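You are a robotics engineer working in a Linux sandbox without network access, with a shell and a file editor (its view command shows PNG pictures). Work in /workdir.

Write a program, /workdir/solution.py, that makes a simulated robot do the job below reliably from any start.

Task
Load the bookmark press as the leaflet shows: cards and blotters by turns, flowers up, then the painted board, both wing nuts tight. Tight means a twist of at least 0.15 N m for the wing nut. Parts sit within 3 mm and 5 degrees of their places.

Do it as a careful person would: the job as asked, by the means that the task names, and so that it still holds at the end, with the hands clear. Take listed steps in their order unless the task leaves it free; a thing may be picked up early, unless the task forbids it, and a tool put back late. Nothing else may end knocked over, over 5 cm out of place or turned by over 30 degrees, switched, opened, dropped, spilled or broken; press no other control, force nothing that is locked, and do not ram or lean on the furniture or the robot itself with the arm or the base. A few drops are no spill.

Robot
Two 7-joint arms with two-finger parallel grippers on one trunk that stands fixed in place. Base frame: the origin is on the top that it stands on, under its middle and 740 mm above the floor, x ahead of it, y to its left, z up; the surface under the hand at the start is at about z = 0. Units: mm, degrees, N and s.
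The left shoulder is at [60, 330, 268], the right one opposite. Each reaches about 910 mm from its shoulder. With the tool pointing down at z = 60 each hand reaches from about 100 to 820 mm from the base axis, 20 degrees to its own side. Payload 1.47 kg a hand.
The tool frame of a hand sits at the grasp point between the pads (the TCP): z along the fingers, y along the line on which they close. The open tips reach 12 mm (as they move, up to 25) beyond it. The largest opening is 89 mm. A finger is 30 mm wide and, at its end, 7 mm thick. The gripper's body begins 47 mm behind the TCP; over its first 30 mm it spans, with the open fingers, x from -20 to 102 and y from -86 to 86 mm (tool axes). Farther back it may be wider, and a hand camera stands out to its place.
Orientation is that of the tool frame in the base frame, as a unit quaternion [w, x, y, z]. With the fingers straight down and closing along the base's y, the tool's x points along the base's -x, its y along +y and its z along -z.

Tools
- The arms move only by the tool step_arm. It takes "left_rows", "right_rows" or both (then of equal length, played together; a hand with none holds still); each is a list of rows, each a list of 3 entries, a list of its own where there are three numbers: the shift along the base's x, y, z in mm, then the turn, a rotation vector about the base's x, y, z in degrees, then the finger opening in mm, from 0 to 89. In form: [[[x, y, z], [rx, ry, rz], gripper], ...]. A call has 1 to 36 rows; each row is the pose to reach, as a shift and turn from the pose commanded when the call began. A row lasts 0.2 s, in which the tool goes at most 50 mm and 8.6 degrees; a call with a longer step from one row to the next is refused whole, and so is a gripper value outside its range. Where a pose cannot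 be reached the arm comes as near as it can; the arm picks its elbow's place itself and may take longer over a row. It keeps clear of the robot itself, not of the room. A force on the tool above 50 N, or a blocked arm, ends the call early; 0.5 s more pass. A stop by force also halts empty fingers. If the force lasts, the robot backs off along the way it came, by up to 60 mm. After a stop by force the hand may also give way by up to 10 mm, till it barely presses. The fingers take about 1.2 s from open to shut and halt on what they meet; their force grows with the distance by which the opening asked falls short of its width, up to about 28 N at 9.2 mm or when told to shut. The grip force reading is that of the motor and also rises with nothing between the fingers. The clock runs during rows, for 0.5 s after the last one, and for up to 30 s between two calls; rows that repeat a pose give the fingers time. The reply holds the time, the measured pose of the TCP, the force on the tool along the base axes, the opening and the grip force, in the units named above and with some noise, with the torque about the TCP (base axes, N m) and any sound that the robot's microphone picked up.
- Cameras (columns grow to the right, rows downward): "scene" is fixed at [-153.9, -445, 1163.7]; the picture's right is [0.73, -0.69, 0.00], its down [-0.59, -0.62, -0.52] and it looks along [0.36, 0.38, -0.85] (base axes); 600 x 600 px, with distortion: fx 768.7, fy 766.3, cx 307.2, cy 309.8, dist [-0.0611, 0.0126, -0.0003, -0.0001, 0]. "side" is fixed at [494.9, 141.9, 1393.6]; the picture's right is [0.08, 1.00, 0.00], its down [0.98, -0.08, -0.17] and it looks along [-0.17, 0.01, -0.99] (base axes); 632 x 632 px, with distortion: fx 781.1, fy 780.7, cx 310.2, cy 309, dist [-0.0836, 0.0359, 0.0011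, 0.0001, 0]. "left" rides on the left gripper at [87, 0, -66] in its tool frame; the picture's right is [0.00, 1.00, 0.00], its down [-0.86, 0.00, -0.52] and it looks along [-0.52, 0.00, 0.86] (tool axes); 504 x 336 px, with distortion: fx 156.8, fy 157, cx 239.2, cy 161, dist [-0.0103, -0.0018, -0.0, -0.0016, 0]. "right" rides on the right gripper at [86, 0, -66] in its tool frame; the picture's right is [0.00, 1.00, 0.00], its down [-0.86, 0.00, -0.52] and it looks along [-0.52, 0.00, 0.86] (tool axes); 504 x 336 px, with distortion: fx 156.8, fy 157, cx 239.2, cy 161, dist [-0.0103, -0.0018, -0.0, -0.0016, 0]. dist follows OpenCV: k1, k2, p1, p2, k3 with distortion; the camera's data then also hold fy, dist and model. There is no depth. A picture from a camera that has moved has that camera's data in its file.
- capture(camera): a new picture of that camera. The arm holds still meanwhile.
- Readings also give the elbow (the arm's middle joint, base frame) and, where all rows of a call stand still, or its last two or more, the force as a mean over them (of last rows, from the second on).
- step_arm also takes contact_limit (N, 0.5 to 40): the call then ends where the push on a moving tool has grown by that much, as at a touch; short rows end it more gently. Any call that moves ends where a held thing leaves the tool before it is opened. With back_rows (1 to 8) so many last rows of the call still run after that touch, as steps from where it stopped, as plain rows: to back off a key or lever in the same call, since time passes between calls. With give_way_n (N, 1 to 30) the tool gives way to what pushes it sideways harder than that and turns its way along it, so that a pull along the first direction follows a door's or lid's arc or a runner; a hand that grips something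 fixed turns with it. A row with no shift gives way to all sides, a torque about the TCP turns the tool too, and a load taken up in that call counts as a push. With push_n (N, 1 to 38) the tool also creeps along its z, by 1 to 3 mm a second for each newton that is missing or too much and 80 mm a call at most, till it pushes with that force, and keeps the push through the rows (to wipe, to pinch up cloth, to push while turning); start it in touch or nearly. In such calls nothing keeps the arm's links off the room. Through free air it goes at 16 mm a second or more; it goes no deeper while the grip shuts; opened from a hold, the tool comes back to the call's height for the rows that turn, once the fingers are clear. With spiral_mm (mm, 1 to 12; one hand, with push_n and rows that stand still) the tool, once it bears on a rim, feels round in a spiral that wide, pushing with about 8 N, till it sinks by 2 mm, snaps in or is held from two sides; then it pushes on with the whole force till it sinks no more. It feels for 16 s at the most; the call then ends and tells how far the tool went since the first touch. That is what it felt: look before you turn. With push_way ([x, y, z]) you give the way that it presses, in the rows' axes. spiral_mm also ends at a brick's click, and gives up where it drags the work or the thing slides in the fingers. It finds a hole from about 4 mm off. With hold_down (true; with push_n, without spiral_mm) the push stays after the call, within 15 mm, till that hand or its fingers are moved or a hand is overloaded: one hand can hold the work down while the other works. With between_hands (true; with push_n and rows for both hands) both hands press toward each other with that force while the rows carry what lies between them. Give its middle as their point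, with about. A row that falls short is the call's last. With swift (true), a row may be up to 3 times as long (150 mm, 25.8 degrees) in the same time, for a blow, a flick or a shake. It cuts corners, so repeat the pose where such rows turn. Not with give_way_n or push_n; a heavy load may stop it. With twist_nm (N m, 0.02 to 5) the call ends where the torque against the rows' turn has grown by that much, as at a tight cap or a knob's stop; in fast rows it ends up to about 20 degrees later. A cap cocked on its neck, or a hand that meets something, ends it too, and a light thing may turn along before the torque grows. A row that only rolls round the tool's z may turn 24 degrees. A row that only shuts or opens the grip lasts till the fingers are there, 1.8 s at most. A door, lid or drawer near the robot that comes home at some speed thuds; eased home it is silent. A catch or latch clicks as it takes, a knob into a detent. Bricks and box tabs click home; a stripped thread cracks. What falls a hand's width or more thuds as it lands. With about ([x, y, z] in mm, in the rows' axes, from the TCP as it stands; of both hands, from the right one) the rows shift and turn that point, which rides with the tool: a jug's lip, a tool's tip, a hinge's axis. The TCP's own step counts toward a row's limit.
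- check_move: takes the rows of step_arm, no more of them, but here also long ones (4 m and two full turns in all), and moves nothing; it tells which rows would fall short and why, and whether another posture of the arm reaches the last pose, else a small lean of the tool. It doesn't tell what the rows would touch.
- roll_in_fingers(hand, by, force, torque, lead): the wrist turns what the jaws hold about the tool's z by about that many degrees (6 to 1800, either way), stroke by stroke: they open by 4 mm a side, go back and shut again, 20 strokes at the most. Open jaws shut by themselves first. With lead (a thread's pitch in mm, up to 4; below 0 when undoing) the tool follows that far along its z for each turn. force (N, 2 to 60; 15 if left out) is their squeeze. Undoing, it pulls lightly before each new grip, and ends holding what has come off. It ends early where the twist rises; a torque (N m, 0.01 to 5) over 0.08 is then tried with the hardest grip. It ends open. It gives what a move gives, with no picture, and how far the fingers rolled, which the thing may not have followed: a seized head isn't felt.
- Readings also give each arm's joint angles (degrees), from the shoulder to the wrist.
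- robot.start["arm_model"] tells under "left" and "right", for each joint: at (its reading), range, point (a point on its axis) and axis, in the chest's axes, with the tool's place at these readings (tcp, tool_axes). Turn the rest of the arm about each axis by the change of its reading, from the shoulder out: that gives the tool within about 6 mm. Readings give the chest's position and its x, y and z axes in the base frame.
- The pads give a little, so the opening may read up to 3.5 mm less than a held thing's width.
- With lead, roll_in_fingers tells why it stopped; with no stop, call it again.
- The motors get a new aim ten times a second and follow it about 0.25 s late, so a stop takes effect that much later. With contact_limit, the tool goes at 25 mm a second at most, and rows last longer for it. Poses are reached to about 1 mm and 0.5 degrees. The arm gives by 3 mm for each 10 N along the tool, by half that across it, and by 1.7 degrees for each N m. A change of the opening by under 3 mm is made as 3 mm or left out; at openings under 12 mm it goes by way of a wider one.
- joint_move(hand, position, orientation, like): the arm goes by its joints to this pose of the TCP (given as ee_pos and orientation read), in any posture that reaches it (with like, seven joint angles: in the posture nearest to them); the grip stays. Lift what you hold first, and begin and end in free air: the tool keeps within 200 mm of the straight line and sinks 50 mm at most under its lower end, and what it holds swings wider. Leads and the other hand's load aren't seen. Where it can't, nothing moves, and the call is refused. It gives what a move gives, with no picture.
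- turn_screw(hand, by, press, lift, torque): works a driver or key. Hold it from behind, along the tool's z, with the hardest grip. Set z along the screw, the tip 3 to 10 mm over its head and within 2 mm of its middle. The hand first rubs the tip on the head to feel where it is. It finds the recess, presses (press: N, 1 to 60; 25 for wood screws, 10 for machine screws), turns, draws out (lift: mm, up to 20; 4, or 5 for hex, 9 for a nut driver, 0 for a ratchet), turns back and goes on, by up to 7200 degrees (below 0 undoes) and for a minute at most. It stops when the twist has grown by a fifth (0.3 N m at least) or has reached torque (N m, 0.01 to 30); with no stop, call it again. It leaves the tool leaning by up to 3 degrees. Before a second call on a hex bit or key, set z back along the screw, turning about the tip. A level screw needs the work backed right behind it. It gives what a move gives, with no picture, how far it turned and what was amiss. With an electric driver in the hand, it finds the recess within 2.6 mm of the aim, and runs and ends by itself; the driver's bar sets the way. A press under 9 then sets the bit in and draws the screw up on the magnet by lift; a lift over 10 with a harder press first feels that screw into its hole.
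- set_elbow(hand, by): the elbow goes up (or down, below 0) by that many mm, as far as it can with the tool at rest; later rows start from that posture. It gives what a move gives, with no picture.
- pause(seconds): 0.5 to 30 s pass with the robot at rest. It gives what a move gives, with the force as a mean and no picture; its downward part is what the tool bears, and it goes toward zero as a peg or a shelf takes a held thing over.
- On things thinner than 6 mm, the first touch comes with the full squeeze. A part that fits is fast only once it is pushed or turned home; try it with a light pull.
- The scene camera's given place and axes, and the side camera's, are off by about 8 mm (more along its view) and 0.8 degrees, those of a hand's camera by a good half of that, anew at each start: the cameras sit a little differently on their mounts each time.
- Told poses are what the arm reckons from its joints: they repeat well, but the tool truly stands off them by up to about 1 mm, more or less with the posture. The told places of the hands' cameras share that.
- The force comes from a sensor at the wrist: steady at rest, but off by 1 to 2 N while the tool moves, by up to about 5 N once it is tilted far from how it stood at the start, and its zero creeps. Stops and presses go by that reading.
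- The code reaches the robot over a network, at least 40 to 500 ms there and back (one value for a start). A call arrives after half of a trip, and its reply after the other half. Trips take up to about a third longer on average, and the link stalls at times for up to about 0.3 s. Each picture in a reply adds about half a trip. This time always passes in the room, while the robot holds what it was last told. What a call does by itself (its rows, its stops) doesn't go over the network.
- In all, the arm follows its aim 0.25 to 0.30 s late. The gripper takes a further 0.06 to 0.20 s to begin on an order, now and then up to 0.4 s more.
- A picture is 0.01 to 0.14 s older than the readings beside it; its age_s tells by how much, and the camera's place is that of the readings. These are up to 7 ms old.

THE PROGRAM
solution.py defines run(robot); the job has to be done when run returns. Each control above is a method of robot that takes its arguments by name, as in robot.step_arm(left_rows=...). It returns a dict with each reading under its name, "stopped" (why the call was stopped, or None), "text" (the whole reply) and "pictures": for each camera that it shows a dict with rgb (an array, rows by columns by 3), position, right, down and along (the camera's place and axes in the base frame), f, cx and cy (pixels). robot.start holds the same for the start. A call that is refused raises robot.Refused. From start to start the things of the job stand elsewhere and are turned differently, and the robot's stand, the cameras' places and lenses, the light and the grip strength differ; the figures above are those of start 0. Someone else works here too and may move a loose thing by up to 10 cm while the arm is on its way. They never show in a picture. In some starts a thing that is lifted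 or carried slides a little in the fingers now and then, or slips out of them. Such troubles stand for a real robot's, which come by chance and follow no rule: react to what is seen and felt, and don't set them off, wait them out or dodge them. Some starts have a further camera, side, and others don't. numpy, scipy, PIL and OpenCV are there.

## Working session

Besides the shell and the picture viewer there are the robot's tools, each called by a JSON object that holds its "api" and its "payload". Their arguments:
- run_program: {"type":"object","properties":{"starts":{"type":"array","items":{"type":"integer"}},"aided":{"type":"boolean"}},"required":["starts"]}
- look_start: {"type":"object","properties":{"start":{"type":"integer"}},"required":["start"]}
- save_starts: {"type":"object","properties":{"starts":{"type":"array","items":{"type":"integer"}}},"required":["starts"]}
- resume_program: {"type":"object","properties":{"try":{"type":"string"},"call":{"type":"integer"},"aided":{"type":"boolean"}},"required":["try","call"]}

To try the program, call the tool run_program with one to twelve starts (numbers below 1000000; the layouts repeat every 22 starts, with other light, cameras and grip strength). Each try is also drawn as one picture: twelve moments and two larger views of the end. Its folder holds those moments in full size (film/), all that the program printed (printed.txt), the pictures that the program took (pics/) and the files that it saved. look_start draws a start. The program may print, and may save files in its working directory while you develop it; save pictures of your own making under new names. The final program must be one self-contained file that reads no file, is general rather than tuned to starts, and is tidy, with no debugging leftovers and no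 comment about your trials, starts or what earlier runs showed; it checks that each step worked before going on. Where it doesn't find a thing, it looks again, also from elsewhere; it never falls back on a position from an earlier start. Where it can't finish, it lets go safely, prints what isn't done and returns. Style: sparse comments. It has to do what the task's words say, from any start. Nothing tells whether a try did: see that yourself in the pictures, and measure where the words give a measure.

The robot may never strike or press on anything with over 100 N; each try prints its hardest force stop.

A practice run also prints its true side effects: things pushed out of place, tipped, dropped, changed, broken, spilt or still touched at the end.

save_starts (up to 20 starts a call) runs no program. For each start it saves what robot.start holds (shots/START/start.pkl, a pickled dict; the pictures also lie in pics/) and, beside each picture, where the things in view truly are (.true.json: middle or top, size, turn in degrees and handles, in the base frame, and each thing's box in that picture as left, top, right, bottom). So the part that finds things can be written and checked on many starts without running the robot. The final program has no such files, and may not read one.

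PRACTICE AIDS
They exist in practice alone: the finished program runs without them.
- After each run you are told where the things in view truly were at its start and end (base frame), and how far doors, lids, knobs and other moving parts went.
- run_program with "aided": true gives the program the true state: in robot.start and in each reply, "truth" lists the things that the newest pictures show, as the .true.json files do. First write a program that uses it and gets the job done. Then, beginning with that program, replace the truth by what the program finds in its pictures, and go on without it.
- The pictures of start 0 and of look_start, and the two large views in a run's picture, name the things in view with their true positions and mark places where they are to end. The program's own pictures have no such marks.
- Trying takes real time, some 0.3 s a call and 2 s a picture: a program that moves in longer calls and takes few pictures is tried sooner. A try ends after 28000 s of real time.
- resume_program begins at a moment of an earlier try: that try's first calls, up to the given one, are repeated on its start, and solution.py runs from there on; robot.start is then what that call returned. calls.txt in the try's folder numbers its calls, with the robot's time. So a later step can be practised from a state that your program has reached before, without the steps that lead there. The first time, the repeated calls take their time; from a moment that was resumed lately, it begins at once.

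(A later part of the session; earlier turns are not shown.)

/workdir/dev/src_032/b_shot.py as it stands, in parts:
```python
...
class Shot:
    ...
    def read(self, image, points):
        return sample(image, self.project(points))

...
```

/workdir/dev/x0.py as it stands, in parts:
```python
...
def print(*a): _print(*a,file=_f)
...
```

```bash
cd /workdir && grep -n "push_n': 34" runs/032_start131/out.txt | head -3; n=$(grep -n "above 50\|force on the tool" runs/032_start131/out.txt | head -1 | cut -d: -f1); sed -n "$((n-6)),$((n+22))p" runs/032_start131/out.txt | cut -c1-260; cat dev/src/a_core.py dev/src/z_run.py
```

```text
743:  r 1015.3 [300.8 192.8 76.4 -48.56 0.04 1.49] 3.3 [-2.9, -10.8, 33.7] 0.16 {'push_n': 34}  
745:  r 1017.6 [301. 193.8 76.2 -56.2 0.13 0.97] 3.3 [-4.3, -9.9, 33.8] 0.18 {'push_n': 34}  
747:  r 1019.8 [301.3 194.3 76.2 -64.1 0.34 1.41] 3.3 [-4.9, -8.0, 33.1] 0.24 {'push_n': 34}  
  l 1319.8 [430.5 299.4 76.9 89.84 0.08 0.24] 45.9 [0.7, 0.6, -0.5] 0.01   
  l 1322.5 [429.9 299.4 76.6 -89.84 -0. 0. ] 45.9 [1.1, 0.3, -0.2] 0.0   
  l 1323.5 [429.9 299.4 77.6 -90.16 -0. 0. ] 45.9 [1.1, 0.9, -0.3] 0.0   
  l 1325.7 [430.1 299.4 77.6 -90.16 0. 0.16] 3.0 [1.4, 0.7, -0.1] 0.01   
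  l 1327.5 [ 430.2 299.5 77.5 -117.23 0.14 0.22] 3.0 [0.8, 1.5, -0.2] 0.0 {'push_n': 10, 'twist_nm': 0.08} stopped in row 5 (left hand): the torque grew by the amount asked 
stroke 12 [ 0.21 -0.05 -1.93]  
  l 1329.2 [ 429.1 299.8 75.9 -119.48 0.58 0.6 ] 3.3 [-0.7, 0.9, 1.6] 0.02 {'push_n': 34} stopped in row 5 (left hand): the force on the tool passed its limit at 54 N (the readings are from after the stop) 
tighten 0.01832816813155176  
  l 1331.6 [ 430. 300.1 75.8 -127.27 0.62 1.33] 3.3 [-6.7, -0.6, 32.1] 0.27 {'push_n': 34}  
tighten 0.2683281681315518  
  l 1333.8 [ 430.5 300.1 75.8 -134.81 0.77 1.44] 3.3 [-5.9, 1.0, 32.8] 0.38 {'push_n': 34}  
tighten 0.3783281681315518  
  l 1336.3 [ 431.6 299.3 75.8 -135.43 0.67 0.77] 3.3 [-1.2, 0.8, 2.4] 0.03 {'push_n': 2}  
  l 1338.2 [ 431.6 299.3 75.7 -135.43 0.67 0.77] 45.9 [1.1, 0.5, -0.4] 0.0   
  l 1339.5 [ 431.2 299.6 105.2 -135.43 0.74 0.92] 45.9 [0.7, 0.5, -0.7] -0.01   
  l 1343.7 [ 330.8 599.2 329.3 -135.23 -0.13 0.32] 45.9 [1.2, 0.5, -0.3] -0.01   
  joints [-45. -18.88 -0. 119.26 -0.01 79.61 -0. ] [-43.7 -19.1 -1. 119.4 -0.4 79.5 0.3]
"""Loads the bookmark press: card, daisies, card, fern, card, painted board, two wing nuts.

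A pose is x, y, z, yaw, pitch, roll. A sheet's frame sits on its top face, a nut's under its hub.
A hand's frame sits at the TCP with z up the wrist and the camera on the side of -x.
"""
from contextlib import suppress
from functools import cached_property, partial

import cv2
import numpy as np
from scipy import ndimage, optimize
from scipy.spatial.transform import Rotation

STACK = ("base", "card", "daisy", "card", "fern", "card", "board")
THICKNESS = {"base": 14.0, "card": 4.0, "daisy": 2.5, "fern": 2.5, "board": 12.0}
TOPS = np.cumsum([THICKNESS[kind] for kind in STACK])
HALF_LENGTH, HALF_WIDTH = 100.0, 28.0
HOLE_X, HOLE_RADIUS = 82.0, 3.9
HOLES = np.array([[-HOLE_X, 0, 0], [HOLE_X, 0, 0]])
BOLT_TOP = 51.0
RAIL_TOP, RIM_TOP, TRAY_FLOOR = 18.0, 12.0, 6.0
PAD_HALF = 15.5
LENS = np.array([-87.0, 0.0, 66.0])
UP = np.array([0.0, 0.0, 1.0])
DOWNWARD = np.diag([-1.0, 1.0, -1.0])


class Trouble(Exception):
    """A step did not work out."""


# ---------------------------------------------------------------- geometry

def wrap(angle, period=360.0):
    return (angle + period / 2) % period - period / 2


def length(v):
    return np.linalg.norm(v, axis=-1)


def unit(v):
    return v / np.maximum(length(v)[..., None], 1e-9)


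def heading(angle):
    a = np.radians(angle)
    return np.stack([np.cos(a), np.sin(a), np.zeros_like(a)], -1)


def bearing(v):
    return np.degrees(np.arctan2(v[..., 1], v[..., 0]))


def grid(*axes):
    return np.stack(np.meshgrid(*axes, indexing="ij"), -1).reshape(-1, len(axes)).astype(float)


def offset(x=0.0, y=0.0, z=0.0, yaw=0.0, pitch=0.0, roll=0.0):
    return np.stack(np.broadcast_arrays(x, y, z, yaw, pitch, roll), -1).astype(float)


def axes_of(pose):
    angles = np.moveaxis(np.radians(pose[..., 3:]), -1, 0)
    (ca, cb, cc), (sa, sb, sc) = np.cos(angles), np.sin(angles)
    return np.stack([ca * cb, ca * sb * sc - sa * cc, ca * sb * cc + sa * sc,
                     sa * cb, sa * sb * sc + ca * cc, sa * sb * cc - ca * sc,
                     -sb, cb * sc, cb * cc], -1).reshape(pose.shape[:-1] + (3, 3))


def pose_of(position, axes):
    angles = [np.arctan2(axes[..., 1, 0], axes[..., 0, 0]), -np.arcsin(np.clip(axes[..., 2, 0], -1, 1)),
              np.arctan2(axes[..., 2, 1], axes[..., 2, 2])]
    return np.concatenate([position, np.degrees(np.stack(angles, -1))], -1)


def to_world(pose, points):
    return np.asarray(points, float) @ axes_of(pose).swapaxes(-1, -2) + pose[..., None, :3]


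def to_local(pose, points):
    return (points - pose[..., None, :3]) @ axes_of(pose)


def compose(pose, inner):
    return pose_of(to_world(pose, inner[..., None, :3])[..., 0, :], axes_of(pose) @ axes_of(inner))


def relative(pose, other):
    return pose_of(to_local(pose, other[..., None, :3])[..., 0, :], axes_of(pose).swapaxes(-1, -2) @ axes_of(other))


def inverse(pose):
    return relative(pose, offset())


def segment_distance(points, a, b):
    share = np.clip(((points - a) * (b - a)).sum(-1) / np.maximum(((b - a) ** 2).sum(-1), 1e-9), 0, 1)
    return length(points - a - share[..., None] * (b - a))


def sheet_distance(pose, points):
    """How far points lie outside a sheet's outline."""
    return (np.abs(to_local(pose, points)[..., :2]) - [HALF_LENGTH, HALF_WIDTH]).max(-1)


def bolt_distance(press, points):
    return length(np.abs(to_local(press, points)[..., :2]) - [HOLE_X, 0])


def tip_reach(gap):
    """How far the finger tips stand beyond the TCP."""
    return np.interp(gap, [0, 14, 25, 36, 46, 56, 70, 80, 89], [24.3, 25.1, 25.1, 24.5, 23.4, 21.8, 18.7, 15.7, 12.3])


def run(robot):
    job = Job(robot)
    steps = list(job.steps())
    try:
        while steps:
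            dbg('STEP', steps[0][0])
            job.persist(steps[0][1])
            steps.pop(0)
        print("The press is loaded and both wing nuts are tight.")
    except (Trouble, robot.Refused) as trouble:
        print(f"Stopped: {trouble}. Not done: {', '.join(name for name, _ in steps)}.")
    for finish in (job.let_go, job.arms[0].park, job.arms[1].park):
        try:
            finish()
        except (Trouble, robot.Refused) as trouble:
            print(f"Could not clear a hand: {trouble}.")
```

```bash
cd /workdir && grep -h "" /dev/null; for d in runs/02[3-9]_start* runs/03*_start*; do s=${d##*start}; v=$(grep -m1 "^press strain" $d/out.txt 2>/dev/null | awk '{printf "%.2f",$3}'); [ -n "$v" ] && echo "$((s%22)) $v"; done | sort -n | awk '{a[$1]=a[$1]" "$2} END{for(k=0;k<22;k++) print k, a[k]}'; cat dev/src/e_room.py; ls shots | head -50 | tr '\n' ' '
```

```text
0  0.03 0.03 0.03 0.03
1  0.03 0.03 0.03 0.03 0.03
2  0.02 0.02
3  0.03 0.03 0.03 0.03
4  1.59 1.61
5  0.00 0.00 0.00 0.00
6  0.00
7  0.17 0.17 0.17 0.17
8  0.00 0.00 0.00
9  1.09 1.13
10  0.07 0.07 0.07 0.07
11  0.26 0.26 0.26
12  0.06 0.06
13  0.24 0.25 0.26 0.26
14  0.00
15  0.13 0.13 0.17 0.18 0.18 0.18 0.24
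16  0.03 0.03 0.03
17  0.00
18  0.03 0.03
19  0.19 0.20 0.32
20  0.02 0.02 0.02 0.02 0.02 0.02 0.02
21  0.09 0.09 0.09 0.11


# ---------------------------------------------------------------- the room

LEAFLET_HALF_WIDTH, LEAFLET_DEPTH, LEAFLET_HEIGHT = 210.0, 190.0, 270.0
WALL_GAP = 250.0
PILLAR_RADII = POST_RADIUS, COLUMN_RADIUS, _ = (42.0, 77.0, 77.0)
MAP_LOW, MAP_HIGH = (-60, -780), (720, 780)


class Room:
    """The table, and what the arms have to keep clear of. Until it is seen, the worst is assumed."""

    def __init__(self, start):
        shoulders = [np.add(start["arm_model"][side]["point"][0], start["chest position"]) for side in ("left", "right")]
        self.pillars = np.vstack([np.zeros(3)] + shoulders) * [1, 1, 0]
        self.wall = min(-640.0, start["right_ee_pos"][1] - 140)
        self.sides = (-390.0, 390.0)
        self.leaflet_foot, self.leaflet_middle, self.leaflet_half = 460.0, 0.0, 1000.0
        self.press = None
        self.points = cells(MAP_LOW, MAP_HIGH, 4)
        self.bare = np.zeros(self.points.shape[:2], bool)

    def learn(self, shots):
        seen = mosaic(shots, self.points)
        xs, ys = self.points[:, 0, 0], self.points[0, :, 1]
        top = seen[(xs > 0) & (xs < 400)][..., [TABLE, TRAY]].sum(-1).mean(0)
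        parts = ndimage.label(ndimage.grey_closing(top, 9) > 0.15)[0]
        self.sides = tuple(ys[parts == parts[np.abs(ys).argmin()]][[0, -1]])
        self.wall = min(self.wall, max(self.sides[0], -640) - WALL_GAP)

        paper = ndimage.uniform_filter(seen[..., GREY], (10, int(LEAFLET_HALF_WIDTH / 2)))
        step = (np.roll(paper, -5, 0) - np.roll(paper, 5, 0)) * ((xs > 400) & (xs < 630))[:, None]
        step *= (ys > self.sides[0] + 120) & (ys < self.sides[1] - 120)
        if step.max() > 0.4:
            self.leaflet_foot, self.leaflet_middle, _ = self.points[np.unravel_index(step.argmax(), step.shape)]
            self.leaflet_half = LEAFLET_HALF_WIDTH + 10
        self.bare = (seen[..., TABLE] > 0.6) & self.on_table(self.points)
        dbg('room', self.sides, self.wall, self.leaflet_foot, self.leaflet_middle, step.max())

    def on_table(self, points):
        x, y = points[..., 0], points[..., 1]
        beside_leaflet = np.abs(y - self.leaflet_middle) > self.leaflet_half
        return ((y > self.sides[0] + 10) & (y < self.sides[1] - 10) & (x > -20)
                & (x < self.leaflet_foot - 15 + beside_leaflet * (LEAFLET_DEPTH - 15))
                & (length(points[..., None, :2] - self.pillars[:, :2]).min(-1) > 72))

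    def free_radius(self, points, taken):
        """How far the bare table reaches round each point."""
        free = self.bare.copy()
        for pose, is_sheet in taken:
            free &= sheet_distance(pose, self.points) > 0 if is_sheet else length(self.points[..., :2] - pose[:2]) > 24
        radius = 4 * ndimage.distance_transform_edt(free).astype(np.float32)
        return sample(radius, ((points[..., :2] - MAP_LOW) / 4)[..., ::-1])

    def clearance(self, points):
        x, y, z = np.moveaxis(points, -1, 0)
        leaflet = np.maximum.reduce([0.85 * (self.leaflet_foot - 10 - x) + 0.52 * z, z - LEAFLET_HEIGHT,
                                     np.abs(y - self.leaflet_middle) - self.leaflet_half])
        post, *columns = self.pillars
        return np.minimum.reduce([leaflet, self.leaflet_foot + LEAFLET_DEPTH - 20 - x, y - self.wall,
                                  segment_distance(points, post, post + 120 * UP) - POST_RADIUS,
                                  segment_distance(points, post + [-30, 0, 140], post + [-200, 0, 750]) - 35]
                                 + [segment_distance(points, foot + 52 * UP, foot + 268 * UP) - COLUMN_RADIUS
                                    for foot in columns])

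    def from_pillar(self, place):
        """The direction away from the nearest of the robot's pillars, and the distance from its side."""
        ways = (place[:3] - self.pillars) * [1, 1, 0]
        distances = length(ways) - PILLAR_RADII
        return unit(ways[distances.argmin()]), distances.min()

    def backed(self, hand, by):
        """The hand drawn back, half upward and half along its fingers; more flatly from under a pillar's bulge."""
        _, across, along = axes_of(hand).T
        way = UP + along + 1.4 * unit(along * [1, 1, 0]) * (along[2] < 0.97 and self.from_pillar(hand)[1] < 55)
        return hand + offset(*by * unit(way - (way @ across) * across))

    def lifted(self, hand, height):
        """The hand raised to this height, and meanwhile drawn away from a pillar that it is near."""
        away, distance = self.from_pillar(hand)
        return hand + offset(*max(0, 95 - distance) * away + (height - hand[2]) * UP) * (hand[2] < height)

    def overlap(self, points):
        """How far each set of points has to rise to be clear of the table and the press."""
        heights = np.select([bolt_distance(self.press, points) < 10, sheet_distance(self.press, points) < 1],
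                            [BOLT_TOP, self.press[2]])
        return np.maximum(0, (heights - points[..., 2]).max(-1))

    def press_clearance(self, points):
        z = points[..., 2]
        return np.minimum(np.maximum(sheet_distance(self.press, points), z - self.press[2]),
                          np.maximum(bolt_distance(self.press, points) - 19, z - BOLT_TOP - 10))
0 1 10 1000 1001 11 12 13 14 15 16 17 18 19 2 20 21 22 23 24 25 26 27 3 4 5 6 7 8 9 
```

```bash
cd /workdir && cat dev/src/b_shot.py dev/src/c_sheet.py
```

```text
# ---------------------------------------------------------------- pictures

TABLE, GREY, TRAY, WOOD, PINK, YELLOW, LEAF, PETAL, DARK = range(9)
# log(red / green) and log(blue / green), once the picture is balanced on the table's colour
HUES = ((TABLE, -0.12, 0.13), (TABLE, -0.25, 0.2), (GREY, 0.0, 0.01), (GREY, 0.03, -0.07), (TRAY, -0.13, -0.1),
        (TRAY, -0.12, -0.25), (WOOD, 0.15, -0.22), (WOOD, 0.2, -0.38), (WOOD, 0.3, -0.6), (WOOD, 0.4, -0.9),
        (PINK, 0.22, 0.1), (PINK, 0.38, 0.1), (YELLOW, 0.03, -0.4), (YELLOW, 0.05, -0.65), (LEAF, -0.3, -0.6),
        (PETAL, 0.75, -0.3), (PETAL, 0.2, 0.45))


def hues_of(rgb, gains=1):
    unclipped = np.where(rgb > 250, 1.1 * rgb, rgb).astype(np.float32)
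    soft = cv2.GaussianBlur(unclipped * gains, (0, 0), 0.8) + 4
    return np.log(soft[..., ::2] / soft[..., 1:2])


def colour_gains(shots):
    """Channel gains that give the table top, the commonest bluish thing, its usual colour."""
    hues = np.vstack([hues_of(shot.raw)[:180:2, 130:370:2].reshape(-1, 2) for shot in shots])
    blueness = hues[:, 1] - hues[:, 0]
    table = np.median(hues[blueness > np.percentile(blueness, 65)], 0)
    for _ in range(4):
        table = np.median(hues[length(hues - table) < 0.06], 0)
    red, blue = np.exp(HUES[0][1:] - table)
    return np.float32([red, 1, blue])


def hidden_by_hand(points, gap):
    """Which points of the hand's frame the fingers hide from the camera."""
    ray = points - LENS
    share = (-PAD_HALF - LENS[0]) / np.maximum(ray[..., :1], 1e-6)
    _, y, z = np.moveaxis(LENS + share * ray, -1, 0)
    fingers = (z > -tip_reach(gap) - 10) & (1.45 * np.abs(y) > gap / 2 - 7) & (np.abs(y) < gap / 2 + 26)
    return (share[..., 0] < 1) & (fingers | (z > np.where(np.abs(y) < gap / 4, 38, 26)))


class Shot:
    """A picture of a hand camera. The mount is the camera's own shift and turn from its told place."""

    def __init__(self, picture, gains, mount, hand, gap, pillars):
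        self.raw, self.gains = np.asarray(picture["rgb"]), gains
        self.told_place = np.array(picture["position"], float)
        self.told_axes = Rotation.from_matrix(np.array([picture[k] for k in ("right", "down", "along")]).T).as_matrix()
        self.focus = np.array([picture["f"], picture.get("fy", picture["f"])])
        self.centre = np.array([picture["cx"], picture["cy"]])
        self.dist = picture.get("dist", np.zeros(5))
        self.mount, self.hand, self.gap, self.pillars = mount, hand, gap, pillars

    @cached_property
    def rgb(self):
        return self.raw.astype(np.float32) * self.gains

    @cached_property
    def hues(self):
        return hues_of(self.raw, self.gains)

    @cached_property
    def labels(self):
        known = np.float32(HUES)
        labels = known[length(self.hues[:, :, None] - known[:, 1:]).argmin(-1), 0].astype(np.uint8)
        labels[cv2.blur(self.rgb, (3, 3)).max(-1) < 40] = DARK
        return labels

    @property
    def place(self):
        return self.told_place + self.told_axes @ self.mount[:3]

    def project(self, points, mount=None):
        seen = to_local(self.mount if mount is None else mount, (points - self.told_place) @ self.told_axes)
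        x, y = np.moveaxis(np.clip(seen[..., :2] / np.maximum(seen[..., 2:], 1e-3), -2, 2), -1, 0)
        k1, k2, p1, p2, _ = self.dist
        r = x * x + y * y
        gain = 1 + k1 * r + k2 * r * r
        return np.stack([x * gain + 2 * p1 * x * y + p2 * (r + 2 * x * x),
                         y * gain + p1 * (r + 2 * y * y) + 2 * p2 * x * y], -1) * self.focus + self.centre

    def sees(self, points):
        pixels = self.project(points)
        seen = ((pixels > 4) & (pixels < np.array(self.labels.shape[::-1]) - 5)).all(-1)
        seen &= unit(points - self.place) @ self.told_axes[:, 2] > 0.47
        for pillar in self.pillars:
            seen &= segment_distance(pillar[:2], self.place[:2], points[..., :2]) > 60
        return seen & ~hidden_by_hand(to_local(self.hand, points), self.gap)

    def read(self, image, points):
        return sample(image, self.project(points))

    def share(self, labels):
        return cv2.GaussianBlur(np.isin(self.labels, labels).astype(np.float32), (0, 0), 0.7)


def sample(image, pixels):
    count = pixels.size // 2
    where = np.resize(pixels.astype(np.float32), (count // 1024 + 1, 1024, 2))
    way = cv2.INTER_NEAREST if image.dtype == np.uint8 else cv2.INTER_LINEAR
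    values = cv2.remap(image, where, None, way, borderMode=cv2.BORDER_REPLICATE)
    return values.reshape((-1,) + image.shape[2:])[:count].reshape(pixels.shape[:-1] + image.shape[2:])


def cells(low, high, step, z=0.0):
    xs, ys = np.arange(low[0], high[0], step), np.arange(low[1], high[1], step)
    return grid(xs, ys, [z]).reshape(len(xs), len(ys), 3)


def mosaic(shots, points):
    """The share of each label at each point; steep, near views count most."""
    votes = np.zeros(points.shape[:-1] + (DARK + 1,), np.float32)
    for shot in shots:
        weight = shot.sees(points) * (300 / length(points - shot.place)) ** 6
        votes += weight[..., None] * (shot.read(shot.labels, points)[..., None] == np.arange(DARK + 1))
    return votes / (votes.sum(-1, keepdims=True) + 1e-3)


# ---------------------------------------------------------------- seeing sheets

TAN = [WOOD, YELLOW]
GROUND = {"base": TAN, "card": TAN, "daisy": [PINK], "fern": TAN, "board": TAN}
MOTIF = {"base": TAN, "card": [WOOD], "daisy": [PINK, GREY], "fern": [YELLOW, LEAF, TRAY], "board": [PETAL]}
TINTS = {"base": [WOOD], "card": [WOOD], "daisy": [PINK], "fern": [YELLOW, LEAF], "board": [WOOD, PETAL]}
MOTIF_SHARE = {"base": 1.0, "card": 1.0, "daisy": 0.8, "fern": 0.6, "board": 0.3}
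PLAIN_PARTS = np.vstack([grid(np.arange(-92, 93, 8), [-22, 22], [0]), grid([-93, 93], [-14, -8, 8, 14], [0])])
WHOLE_SHEET = grid([-106, -HOLE_X, 0, HOLE_X, 106], [-30, 0, 30], [0])
MIDDLE_PART = grid(np.arange(-48, 49, 4), [-8, -4, 0, 4, 8], [0])
# how far a fitted pose may stray from its guess
LOOSE = np.array([20.0, 20, 15, 10, 8, 8])
FLAT = np.array([20.0, 20, 0.5, 10, 0.1, 0.1])
KNOWN = np.array([3.0, 3, 2, 2, 0.3, 0.2])
PINCHED = np.array([15.0, 2, 5, 1, 8, 0.2])
TIPPED = np.array([0.05, 2, 5, 1, 8, 0.2])
FAIR_FIT = 0.35


def window_mean(image, window):
    return cv2.filter2D(image, -1, window.astype(np.float32) / window.sum(), borderType=cv2.BORDER_CONSTANT)


def spot_sheets(shots, kind, top, low, high, count):
    """Rough poses of the patches that look most like a sheet of this kind."""
    points = cells(low, high, 4, top)
    seen = mosaic(shots, points)
    ground, motif = seen[..., GROUND[kind]].sum(-1), seen[..., MOTIF[kind]].sum(-1)
    around = 1 - ground - seen[..., GREY] - (kind == "base") * seen[..., TRAY] / 2
    patch = cells((-116, -116), (117, 117), 4)
    yaws = np.arange(0, 180, 4.0)
    scores = []
    for yaw in yaws:
        out = sheet_distance(offset(yaw=yaw), patch)
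        middle = (out < -18) & (length(patch) < 50)
        scores.append(window_mean(ground, (out < 0) & (out > -14)) * window_mean(around, (out > 3) & (out < 13))
                      * np.minimum(1, window_mean(motif, middle) / MOTIF_SHARE[kind]))
    best, turned = np.max(scores, 0), yaws[np.argmax(scores, 0)]
    found = []
    while len(found) < count and best.max() > 0.3:
        k = np.unravel_index(best.argmax(), best.shape)
        found.append(offset(*points[k], turned[k]))
        best[sheet_distance(found[-1], points) < 22] = 0
    return found


def sheet_outline(eye, depth):
    """Points, tangents and outward normals of a sheet's silhouette, seen from the eye."""
    sides, ends = grid(np.arange(-96, 97, 4), [-1, 1], [0]), grid([-1, 1], np.arange(-24, 25, 2), [0])
    points = np.vstack([sides * [1, HALF_WIDTH, 0], ends * [HALF_LENGTH, 1, 0]])
    normals = np.vstack([sides * [0, 1, 0], ends * [1, 0, 0]])
    points[((eye - points) * normals).sum(1) > 0, 2] = -depth
    return points, np.cross(UP, normals), normals


def find_edges(shot, ground, pose, outline, reach):
    """Where the ground colour ends along each normal: points, pixels, their normals, and the normals sought."""
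    points, tangents, normals = outline
    seen = shot.sees(to_world(pose, points))
    if not seen.any():
        return points[:0], points[:0, :2], points[:0, :2], normals[:0], normals[:0]
    pixels, ahead, beyond = (shot.project(to_world(pose, (points + 0.2 * way)[seen])) for way in (0, tangents, normals))
    across = unit(ahead - pixels)[:, ::-1] * [1, -1]
    across *= np.sign(((beyond - pixels) * across).sum(1, keepdims=True))
    steps = np.arange(-reach, reach + 0.1, 0.5)
    line = pixels[:, None] + steps[:, None] * across[:, None]
    drop = sample(ground, line - 1.5 * across[:, None]) - sample(ground, line + 1.5 * across[:, None])
    edges = pixels + steps[(drop * (1 - 0.3 * np.abs(steps) / reach)).argmax(1), None] * across
    fine = np.arange(-2.5, 2.6, 0.5)
    for _ in range(3):
        colours = sample(shot.rgb, edges[:, None] + fine[:, None] * across[:, None])
        outer, contrast = colours[:, -1], colours[:, 0] - colours[:, -1]
        # leave out the outer colour's own direction, so that shadows beside the edge don't count
        contrast -= outer * ((contrast * outer).sum(1) / ((outer ** 2).sum(1) + 2000))[:, None]
        level = (colours - outer[:, None]) @ unit(contrast)[:, :, None]
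        inside = np.clip(level / np.maximum(level[:, :1], 1), 0, 1)
        edges += (0.5 * inside.sum(1) - 2.75) * across
    good = (drop.max(1) > 0.4) & (level[:, 0, 0] > 9)
    return points[seen][good], edges[good], across[good], normals[seen][good], normals[seen]


def find_holes(shot, pose, reach):
    """Those of the holes that show as dark dots within so many mm of their places, and their pixels."""
    patch = cells((-34, -34), (35, 35), 1)
    radius = length(cells((-9, -9), (10, 10), 1))
    holes, pixels = [], []
    for hole in HOLES:
        points = to_world(pose, hole + patch)
        light = np.log(shot.read(shot.rgb, points)[..., 0] + 10)
        dip = cv2.erode(light, np.uint8(np.abs(radius - 8.5) < 1)) - window_mean(light, radius < HOLE_RADIUS)
        dip *= shot.sees(points) & (length(patch * [1, 1.5, 0]) < reach)
        if dip.max() > 0.12:
            dot = length(patch - patch.reshape(-1, 3)[dip.argmax()]) < 6.5
            darkness = np.clip(np.percentile(light[dot], 75) - light[dot], 1e-6, dip.max())
            holes.append(hole)
            pixels.append(shot.project(np.average(points[dot], 0, darkness)))
    return np.reshape(holes, (-1, 3)), np.reshape(pixels, (-1, 2))


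def fit_outline(shots, kind, guess, freedom, bolted=False, calibrate=False):
    """Fits a pose, and perhaps the camera's mount, to edges and open holes. Also gives the share of them
    that agree, lengthwise or crosswise, whichever is less."""
    depth = guess[2] if bolted and kind != "daisy" else THICKNESS[kind]
    grounds = [shot.share(GROUND[kind]) for shot in shots]
    spread = np.r_[freedom, 0.3, [5, 5, 5, 0.6, 0.6, 0.6] if calibrate else []]
    prior = np.r_[guess, np.zeros(len(spread) - 6)]
    state = np.r_[guess, 0, shots[0].mount if calibrate else []]
    with_holes = [] if bolted else shots

    def misses(x):
        return np.concatenate([((shot.project(to_world(x[:6], points), x[7:] if calibrate else None) - edges)
                                * across).sum(1) + x[6] for shot, (points, edges, across, *_) in zip(shots, found)])

    def others(x, weight):
        return np.concatenate([(x - prior) / spread] + [weight * (shot.project(to_world(x[:6], points)) - pixels).ravel()
                                                        for shot, (points, pixels) in zip(shots, holes)])

    def solve(residuals):
        return optimize.least_squares(residuals, state, method="lm", xtol=1e-5, ftol=1e-3).x

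    holes = [find_holes(shot, guess, 24) for shot in with_holes]
    state = solve(lambda x: others(x, 1))
    for reach in (14, 8, 4, 2.5)[2 * (freedom is KNOWN):]:
        holes = [find_holes(shot, state[:6], 1.5 * reach) for shot in with_holes]
        found = [find_edges(shot, ground, state[:6], sheet_outline(to_local(state[:6], shot.place)[0], depth), reach)
                 for shot, ground in zip(shots, grounds)]
        for scale in (reach, reach / 3, reach / 6):
            weights = 1 / np.hypot(1, misses(state) / scale)
            state = solve(lambda x: np.r_[weights * misses(x), others(x, reach / 2)])
        if calibrate:
            shots[0].mount[:] = state[7:]
    met, sought = (np.vstack([f[k] for f in found])[:, :2] ** 2 for k in (3, 4))
    agreeing = met[np.abs(misses(state)) < 1.1].sum(0) + [10 * sum(len(points) for points, _ in holes), 0]
    return state[:6], (agreeing / np.maximum(sought.sum(0), 16)).min()


def colour_share(shots, labels, points):
    seen = mosaic(shots, points)
    return seen[:, labels].sum() / max(seen[:, :DARK].sum(), 0.3 * len(points))


def fit_sheet(shots, kind, guess, freedom, bolted=False):
    """The pose of a sheet near the guess, and how well it fits, from 0 to 1."""
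    pose, agreeing = fit_outline(shots, kind, guess, freedom, bolted)
    plain = colour_share(shots, GROUND[kind], to_world(pose, PLAIN_PARTS))
    motif = colour_share(shots, MOTIF[kind], to_world(pose, MIDDLE_PART))
    dbg('fit', kind, len(shots), pose, round(agreeing, 2), round(plain, 2), round(motif, 2))
    return pose, agreeing * (plain > 0.65 and motif > 0.6 * MOTIF_SHARE[kind] and pose[2] > -2)


def bolts_show(shots, pose):
    """Whether a bolt stands in each hole: its shank differs from what shows to either side."""
    shanks = to_world(pose, grid([-HOLE_X, HOLE_X], [0], np.arange(6, BOLT_TOP - pose[2], 1.5)))
    tried, shown = 0, 0
    for shot in shots:
        aside = 7 * unit(np.cross(UP, shanks - shot.place))
        shank, *beside = np.log(shot.read(shot.rgb, np.stack([shanks, shanks - aside, shanks + aside])) + 10)
        seen = shot.sees(shanks)
        tried += seen.reshape(2, -1).sum(1)
        shown += (seen & (np.abs(beside - shank).max(-1).min(0) > 0.1)).reshape(2, -1).sum(1)
    dbg('bolts', tried, shown)
    return (shown >= 0.5 * tried).all()


def fit_press(shots, layers, guess, calibrate):
    """The pose of the press's top if the press is near the guess and holds so many layers, else None."""
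    kind, top = STACK[layers], TOPS[layers]

    def roughs():
        if not calibrate:
            yield offset(*guess[:2], top, guess[3]), KNOWN
        yield offset(*guess[:2], top, guess[3]), FLAT
        for pose in spot_sheets(shots, kind, top, guess[:2] - 220, guess[:2] + 220, 3):
            if length(pose[:2] - guess[:2]) < 115:
                yield pose, FLAT

    for rough, freedom in roughs():
        if freedom is FLAT:
            rough = fit_outline(shots, kind, rough, FLAT, True, calibrate)[0]
        pose, fit = fit_sheet(shots, kind, rough, KNOWN, True)
        if fit > FAIR_FIT and abs(pose[2] - top) < 4.5 and (kind == "board" or bolts_show(shots, pose)):
            return offset(*pose[:2], top, guess[3] + wrap(pose[3] - guess[3], 180))
        if calibrate:
            shots[0].mount[:] = 0
    return None


def sheet_near(shots, kind, guess, press):
    """The pose of a loose sheet of this kind at or near the guess, or None."""
    def spotted(top):
        poses = spot_sheets(shots, kind, top, guess[:2] - 220, guess[:2] + 220, 3)
        return sorted(poses, key=lambda pose: length(pose[:2] - guess[:2]))

    def roughs():
        yield guess
        for top in (guess[2], 5, 30, 55):
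            for pose in spotted(top)[:1]:
                for tilt in offset(pitch=[0, 15, -15, 0, 0], roll=[0, 0, 0, 35, -35])[:5 if top == 30 else 1]:
                    yield pose + tilt

    best, best_fit = None, FAIR_FIT
    for rough in roughs():
        pose, fit = fit_sheet(shots, kind, rough, LOOSE, kind == "base")
        if fit > best_fit and (kind == "base" or not is_top_of(press, pose)):
            best, best_fit = pose, fit + 0.05
        if best_fit > 0.8:
            break
    return best


def is_top_of(press, pose):
    x, y, z, yaw, pitch, _ = relative(press, pose)
    return abs(x) < 15 and abs(y) < 10 and z < 5 and abs(wrap(yaw, 180)) < 6 and abs(pitch) < 3


def sheet_points(inset, counts=(9, 4)):
    return grid(np.linspace(-1, 1, counts[0]), np.linspace(-1, 1, counts[1]), [0]) * [HALF_LENGTH - inset, HALF_WIDTH - inset, 0]


def telltale_images(shot, kind, press, under):
    """For a sheet at the press: what speaks for it, against it where the press can't hide it, and against it anywhere."""
    def silhouette(depth):
        corners = shot.project(to_world(press, sheet_points(-1, (2, 2)) - [[[0, 0, 0]], [[0, 0, depth]]]))
        return cv2.fillConvexPoly(np.zeros(shot.labels.shape, np.float32), cv2.convexHull(np.int32(corners.reshape(-1, 2) + 0.5)), 1)

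    top, whole = silhouette(0), silhouette(press[2])
    own, others = set(TINTS[kind]), set(TINTS[under])
    ground = shot.share(GROUND[kind] + TINTS[kind])
    foreign = (1 - ground - shot.share([GREY, DARK])) * (1 - whole)
    patches = ndimage.label(ground + cv2.dilate(whole, np.ones((21, 21))) > 0.3)[0]
    images = np.dstack([ground * (1 - whole) * np.isin(patches, patches[whole > 0]) + shot.share(list(own - others)) * top,
                        foreign + shot.share(list(others - own)) * top, foreign])
    return np.pad(images[1:-1, 1:-1], ((1, 1), (1, 1), (0, 0)))


def fit_fallen(shots, kind, press, under):
    """The pose of a sheet that lies on the press or close beside it, or None."""
    images = [telltale_images(shot, kind, press, under) for shot in shots]
    thickness = THICKNESS[kind]
    random = np.random.default_rng(0)

    def settled(poses):
        points = to_world(poses, sheet_points(0, (7, 7)) - thickness * UP)
        distances = sheet_distance(press, points)
        poses[:, 2] += np.maximum(0, (press[2] * (distances < -1) - points[..., 2]).max(1))
        return poses[distances.min(1) < 14]

    def scores(poses, blur):
        inside = to_world(poses, sheet_points(blur) - thickness / 2 * UP)
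        rim = sheet_points(-blur)
        outside = to_world(poses, rim[sheet_distance(offset(), rim) > 0] - thickness / 2 * UP)
        total = 0
        for shot, image in zip(shots, images):
            sign, high, low = np.moveaxis(shot.read(image, inside), -1, 0)
            total += ((sign - 6 / blur ** 0.7 * np.where(inside[..., 2] > press[2], high, low)).mean(1)
                      - 0.5 * shot.read(image, outside)[..., 0].mean(1))
        return total / len(shots) - poses[:, 2] / 500 - np.maximum(0, sheet_distance(press, poses[:, :3])) / 300

    poses = random.normal(0, [80, 50, 1, 40, 6, 25], (24000, 6))
    poses[:, 2] = random.choice([0, 0, 0, 30, BOLT_TOP], len(poses)) + thickness - press[2]
    poses = settled(compose(press, poses))
    for blur, keep in zip(np.geomspace(7, 1.5, 12), np.geomspace(150, 4, 12).astype(int)):
        rated = scores(poses, blur)
        best = poses[np.argsort(-rated)[:keep]]
        spread = blur * np.array([1, 0.7, 0.8, 0.5, 0.4, 1.2]) * random.random((1200, 1))
        poses = np.vstack([best, settled(compose(best[random.integers(keep, size=1200)], random.normal(0, spread)))])
    dbg('fallen', kind, relative(press, best[0]), round(rated.max(), 2))
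    return best[0] if rated.max() > 0.04 and not is_top_of(press + offset(z=thickness), best[0]) else None
```

```bash
cd /workdir && cat dev/ed.py dev/build.py dev/dbg.py && python - <<'E'
import json,glob
print(glob.glob('shots/0/*')); 
f=glob.glob('shots/0/pics/*scene*.true.json')[0]
print(open(f).read()[:1500])
E
```

```text
import glob
def rep(a,b,n=1):
    hits=[(f,open(f).read()) for f in sorted(glob.glob('/workdir/dev/src/*.py'))]
    c=sum(s.count(a) for f,s in hits)
    assert c==n or (n==0 and c>0),(c,a)
    for f,s in hits:
        if a in s: open(f,'w').write(s.replace(a,b))
def cut(a,b,new):
    for f in sorted(glob.glob('/workdir/dev/src/*.py')):
        s=open(f).read()
        if a in s:
            assert s.count(a)==1,a
            i=s.index(a); j=len(s) if b is None else s.index(b,i+1); open(f,'w').write(s[:i]+new+s[j:]); return
    assert 0,a
import glob,sys,re
s=''.join(open(f).read() for f in sorted(glob.glob('/workdir/dev/src/*.py')))
if 'final' in sys.argv: s=''.join(l for l in s.splitlines(True) if not l.lstrip().startswith('dbg('))
else: s+=open('/workdir/dev/dbg.py').read()
for f in sys.argv[1:]:
    if f.endswith('.py'): s+=open(f).read()
compile(s,'solution.py','exec'); open('/workdir/solution.py','w').write(s); print(s.count('\n'),'lines')


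import pickle as _pk, time as _tm, os as _os
_out=[None]; _n=[0]; _t0=_tm.time()
np.set_printoptions(suppress=True,precision=2,linewidth=250,legacy='1.25')
def dbg(*a):
    if _out[0] is None: _out[0]=open('out.txt','w',buffering=1)
    if a[0]=='STEP': a+=('real',round(_tm.time()-_t0))
    print(*[' '.join(str(x).split()) if not isinstance(x,str) else x for x in a],file=_out[0])
def keep(picture,arm):
    _n[0]+=1
    p=dict(picture); p['rgb']=cv2.imencode('.png',np.asarray(p['rgb']))[1]
    with open('shots.pkl','ab') as f: _pk.dump((p,arm.gains,arm.mount,arm.pose,arm.gap,arm.load in THICKNESS,arm.side,_T[0]),f)
    return _n[0]-1
_T=[[]]
def truth(arm,name,near=None):
    t=[t for t in _T[0] if name in t['name'] and 'tray' not in t['name']]
    if near is not None: t.sort(key=lambda t:np.linalg.norm(np.array(t['centre'][:2])-near[:2]))
    return ('T',t[0]['centre'],t[0]['yaw'],t[0]['tilt']) if t else ''
class _Spy:
    def __init__(s,r): s.r=r; s.start=r.start; s.Refused=r.Refused
    def __getattr__(s,n):
        def f(**k):
            r=getattr(s.r,n)(**k)
            if r.get('truth'): _T[0]=r['truth']
            if n=='check_move' and 'short' in r['text']: dbg('  check',r['text'][r['text'].find('('):][:90])
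            return r
        return f
_run=run
def run(robot): _run(_Spy(robot))
['shots/0/start.pkl', 'shots/0/pics']
{"time_s": 0.0, "things": [{"name": "press base", "centre": [313.0, 151.0, 25.0], "size": [200.0, 56.0, 51.0], "yaw": -97.0, "tilt": 0, "foot_top_z": [0.0, 51.0], "box": [221, 248, 311, 342]}, {"name": "corrugated card", "centre": [217.0, 442.0, 20.0], "size": [200.0, 56.0, 4.0], "yaw": -90.0, "tilt": 0, "foot_top_z": [18.0, 22.0], "box": [81, 187, 167, 265]}, {"name": "daisy blotter", "centre": [294.0, -108.0, 19.0], "size": [200.0, 56.0, 2.0], "yaw": -90.0, "tilt": 0, "foot_top_z": [18.0, 21.0], "box": [308, 344, 420, 446]}, {"name": "corrugated card", "centre": [303.0, 442.0, 20.0], "size": [200.0, 56.0, 4.0], "yaw": -90.0, "tilt": 0, "foot_top_z": [18.0, 22.0], "box": [116, 164, 203, 239]}, {"name": "fern blotter", "centre": [380.0, -108.0, 20.0], "size": [200.0, 56.0, 2.0], "yaw": -90.0, "tilt": 1, "foot_top_z": [17.0, 23.0], "box": [344, 313, 446, 412]}, {"name": "corrugated card", "centre": [389.0, 442.0, 20.0], "size": [200.0, 56.0, 4.0], "yaw": -90.0, "tilt": 0, "foot_top_z": [18.0, 22.0], "box": [152, 142, 239, 215]}, {"name": "painted board", "centre": [440.0, -132.0, 25.0], "size": [200.0, 56.0, 12.0], "yaw": 71.0, "tilt": 3, "foot_top_z": [18.0, 33.0], "box": [391, 295, 480, 403]}, {"name": "wing nut", "centre": [147.0, 35.0, 5.0], "size": [36.0, 14.0, 19.0], "yaw": 45.0, "tilt": 113, "foot_top_z": [-5.0, 15.0], "box": [230, 385, 244, 406]}, {"name": "wing nut", "centre": [217.0, -220.0, 12.0], "size": [36.0, 14.0, 19.0], "yaw": -166.0, "tilt": 98, "foot_top_z": 
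```

```bash
cd /workdir && cat dev/src/d_nut.py
```

```text
# ---------------------------------------------------------------- seeing nuts

WING = np.array([[6.6, 2.2], [11.2, 2.2], [17.4, 8.2], [18.0, 15.6], [15.5, 18.6], [12.0, 18.2], [5.4, 8.6]])
WING_HALF, HUB_HEIGHT, HUB_RADII = 1.5, 8.4, (7.0, 5.5)
NUT_MIDDLE = np.array([[0.0, 0.0, 9.0]])
LYING = 113.0
# what comes near the table when the hand is tilted far: the fingers' sides and the gripper's body
HEEL = np.vstack([grid([PAD_HALF], [-24, 24], [-17, -10, -3, 4]), 53 * heading(np.arange(-30, 31, 10.0)) + 77 * UP])


def nut_edges():
    """Points along the nut's edges, each with its stretch of edge and the normals of both faces."""
    edges = []

    def add(a, b, one, other):
        count = int(np.ceil(length(b - a) / 3))
        edges.extend((a + (b - a) * (k + 0.5) / count, (b - a) / count, one, other) for k in range(count))

    for side, face in grid([-1, 1], [-1, 1]):
        corners = np.insert(WING * [side, 1], 1, face * WING_HALF, axis=1)
        for a, b in zip(corners, corners[1:]):
            add(a, b, np.array([0, face, 0]), unit(np.cross([0, side, 0], b - a)))
    slope = UP * (HUB_RADII[0] - HUB_RADII[1]) / HUB_HEIGHT
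    for angle in np.r_[30:151:20, 210:331:20]:
        ahead, behind = heading(angle + 10.0), heading(angle - 10.0)
        for radius, z, end in zip(HUB_RADII, (0, HUB_HEIGHT), (-UP, UP)):
            add(radius * behind + z * UP, radius * ahead + z * UP, end, heading(angle) + slope)
        add(HUB_RADII[0] * heading(angle), HUB_RADII[1] * heading(angle) + HUB_HEIGHT * UP, behind + slope, ahead + slope)
    return np.moveaxis(edges, 1, 0)


NUT_POINTS, NUT_STRETCHES, *NUT_FACES = nut_edges()


def metal_of(shot):
    return np.clip(1.3 - length(shot.hues - np.float32([0.0, 0.03])) / 0.11, 0, 1)


def spot_nuts(shots, points, allowed, count):
    """Places of the small patches that look most like bare metal."""
    total, weights = 0, 0.02
    for shot in shots:
        light = np.log(shot.rgb.mean(-1) + 15)
        busy = cv2.blur(np.abs(light - cv2.blur(light, (9, 9))), (7, 7))
        tinted = cv2.dilate(shot.share([WOOD, YELLOW, PINK]), np.ones((3, 3)))
        weight = shot.sees(points) * (300 / length(points - shot.place)) ** 6
        total = total + weight * shot.read((0.3 + metal_of(shot)) * np.tanh(busy / 0.05) * (1 - tinted), points)
        weights = weights + weight
    metal = cv2.GaussianBlur(total / weights, (0, 0), 3)
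    along_lines = np.max([np.roll(metal, way, (0, 1)) + np.roll(metal, -way, (0, 1))
                          for way in np.rint(14 * heading(np.arange(0, 180, 15))[:, :2]).astype(int)], 0) / 2
    score = (metal - along_lines) * allowed
    found = []
    while len(found) < count and score.max() > 0.05:
        found.append(points[np.unravel_index(score.argmax(), score.shape)])
        dbg('spot', found[-1], round(score.max(), 2))
        score[length(points - found[-1]) < 32] = 0
    return found


def middle_of(nut):
    return to_world(nut, NUT_MIDDLE)[..., 0, :]


def resting_nuts(states):
    """Nut poses from x and y of the middle, the height of what it lies on, and its angles."""
    poses = states * [0, 0, 0, 1, 1, 1]
    poses[:, :2] = states[:, :2] - middle_of(poses)[:, :2]
    poses[:, 2] = states[:, 2] - to_world(poses, NUT_POINTS)[..., 2].min(1)
    return poses


def nut_scores(shots, images, poses, blur):
    """How well the pictures show the silhouettes of nuts in these poses."""
    total = 0
    axes = axes_of(poses)
    for shot, image in zip(shots, images):
        view = unit(to_local(poses, shot.place)[:, 0] - NUT_MIDDLE)
        who, edge = np.nonzero((view @ NUT_FACES[0].T) * (view @ NUT_FACES[1].T) < 0)
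        out = np.cross(NUT_STRETCHES[edge], view[who])
        step = blur * unit(out) * np.sign((out * (NUT_FACES[0] + NUT_FACES[1])[edge]).sum(1, keepdims=True))
        pairs = np.stack([NUT_POINTS[edge] - step, NUT_POINTS[edge] + step], 1)
        values = shot.read(image, pairs @ axes[who].swapaxes(1, 2) + poses[who, None, :3])
        metal, light = (values[:, 0] - values[:, 1]).T
        evidence = metal + 0.7 * np.tanh(np.abs(light) / 0.2) - 0.25
        total = total + np.bincount(who, evidence * length(out), len(poses))
    return total / (100 * len(shots))


def fit_nut(shots, near, radius, floors):
    """The nut pose that explains the pictures best, and its score."""
    images = [np.dstack([metal_of(s), np.log(cv2.GaussianBlur(s.rgb.mean(-1), (0, 0), 0.6) + 15)]) for s in shots]
    random = np.random.default_rng(0)
    shifts = np.arange(-radius, radius + 1, 3.0)
    results = []
    for floor in floors:
        for pitches, roll, give, handicap in (([0], LYING, 0, 0), ([0], 0, 0, 0), ([-15, 15], 92, 1, 0.05)):
            states = grid(near[0] + shifts, near[1] + shifts, [floor], np.arange(0, 360 if roll else 180, 15), pitches, [roll])
            for blur, keep in zip(np.geomspace(2.2, 0.7, 7), (30, 16, 10, 8, 6, 4, 1)):
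                scores = nut_scores(shots, images, resting_nuts(states), blur)
                best = states[np.argsort(-scores)[:keep]]
                spread = blur ** 2 * np.array([0.25, 0.25, 0, 1.5, 2 * give, 2 * give])
                states = np.vstack([best, best[random.integers(keep, size=300)] + random.normal(0, spread, (300, 6))])
                states[:, 5] = np.minimum(states[:, 5], LYING - 0.8 * np.abs(states[:, 4]))
            results.append((resting_nuts(best)[0], scores.max() - handicap))
    return max(results, key=lambda result: result[1])


class Relief:
    """The heights of table, tray floor, rims, rails and press round a nut."""

    def __init__(self, shots, near, room):
        self.low, self.room = near[:2] - 70, room
        seen = {z: mosaic(shots, cells(self.low, near[:2] + 70, 1, z)) for z in (0, RIM_TOP, RAIL_TOP)}
        table, tray = (cv2.GaussianBlur(seen[0][..., labels].sum(-1), (0, 0), 5) for labels in ([TABLE], [TRAY, LEAF]))
        in_tray = ndimage.maximum_filter(tray, 41) > 0.4
        heights = np.select([(seen[RAIL_TOP][..., WOOD] > 0.75) & (ndimage.maximum_filter(table, 25) < 0.3),
                             seen[RIM_TOP][..., WOOD] > 0.75, tray > table], [RAIL_TOP, RIM_TOP, TRAY_FLOOR])
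        self.heights = ndimage.maximum_filter(heights * in_tray, 3)

    def at(self, points):
        cell = np.rint(points[..., :2] - self.low).astype(int)
        k = np.clip(cell, 0, len(self.heights) - 2)
        press = self.room.press
        return np.select([bolt_distance(press, points) < 6, sheet_distance(press, points) < 2, (k == cell).all(-1),
                          self.room.free_radius(points, []) == 0],
                         [BOLT_TOP, press[2], self.heights[k[..., 0], k[..., 1]], RAIL_TOP])


def nut_grasps(nut, height_at):
    """Hand poses that get the nut between the pads, the openings for them, and how doubtful each is."""
    yaw, pitch, roll, along = grid(np.arange(0, 360, 15), (-27, -20, -10, 0, 15, 30, 45, 55, 65), (-20, -10, 0, 10, 20),
                                   np.arange(-10, 11, 2)).T
    points = to_world(nut, NUT_POINTS)
    hands = offset(*middle_of(nut), nut[3] + yaw, pitch, roll)
    hands[:, :3] += (along * np.where(pitch, 1, 2))[:, None] * heading(hands[:, 3])
    across = to_local(hands, points)[..., 1]
    gaps = np.ptp(across, axis=1) + 9
    reach = tip_reach(gaps - 9)
    hands = compose(hands, offset(-PAD_HALF * np.sign(pitch), (across.max(1) + across.min(1)) / 2, reach))
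    x, side, out = grid(np.linspace(-PAD_HALF, PAD_HALF, 8), [-1, 1], [-4, 0, 4, 8]).T
    tips = to_world(hands, offset(x, side * (gaps[:, None] / 2 + out), -reach[:, None])[..., :3])
    lowest = np.concatenate([tips, to_world(hands, HEEL)], 1)
    hands[:, 2] += (height_at(lowest) - lowest[..., 2]).max(1) + 0.7
    across = to_local(hands, points)[..., 1]
    hands[:, :3] += (across.max(1) + across.min(1))[:, None] / 2 * heading(hands[:, 3] + 90)

    local = to_local(hands, points)
    depth = np.minimum(PAD_HALF - np.abs(local[..., 0]), local[..., 2] + reach[:, None])
    doubt, contacts = np.abs(roll) / 30, []
    for side in (-1, 1):
        levels = [np.where(depth > least, side * local[..., 1], -99) for least in (-1, 0.5, 1.5, 3)]
        first, sure = levels[0].max(1), levels[1].max(1)
        doubt += sum(np.minimum(first - level.max(1), 3) for level in levels[1:]) / 3 + 9 * (levels[2].max(1) < -90)
        touching = (levels[1] > sure[:, None] - 0.8)[..., None]
        contacts.append((touching * local).sum(1) / touching.sum(1))
    span = contacts[1] - contacts[0]
    doubt += 3 * length(span[:, ::2]) / np.maximum(span[:, 1], 1) + np.maximum(0, 9 - span[:, 1]) / 2
    return hands, gaps, doubt
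```

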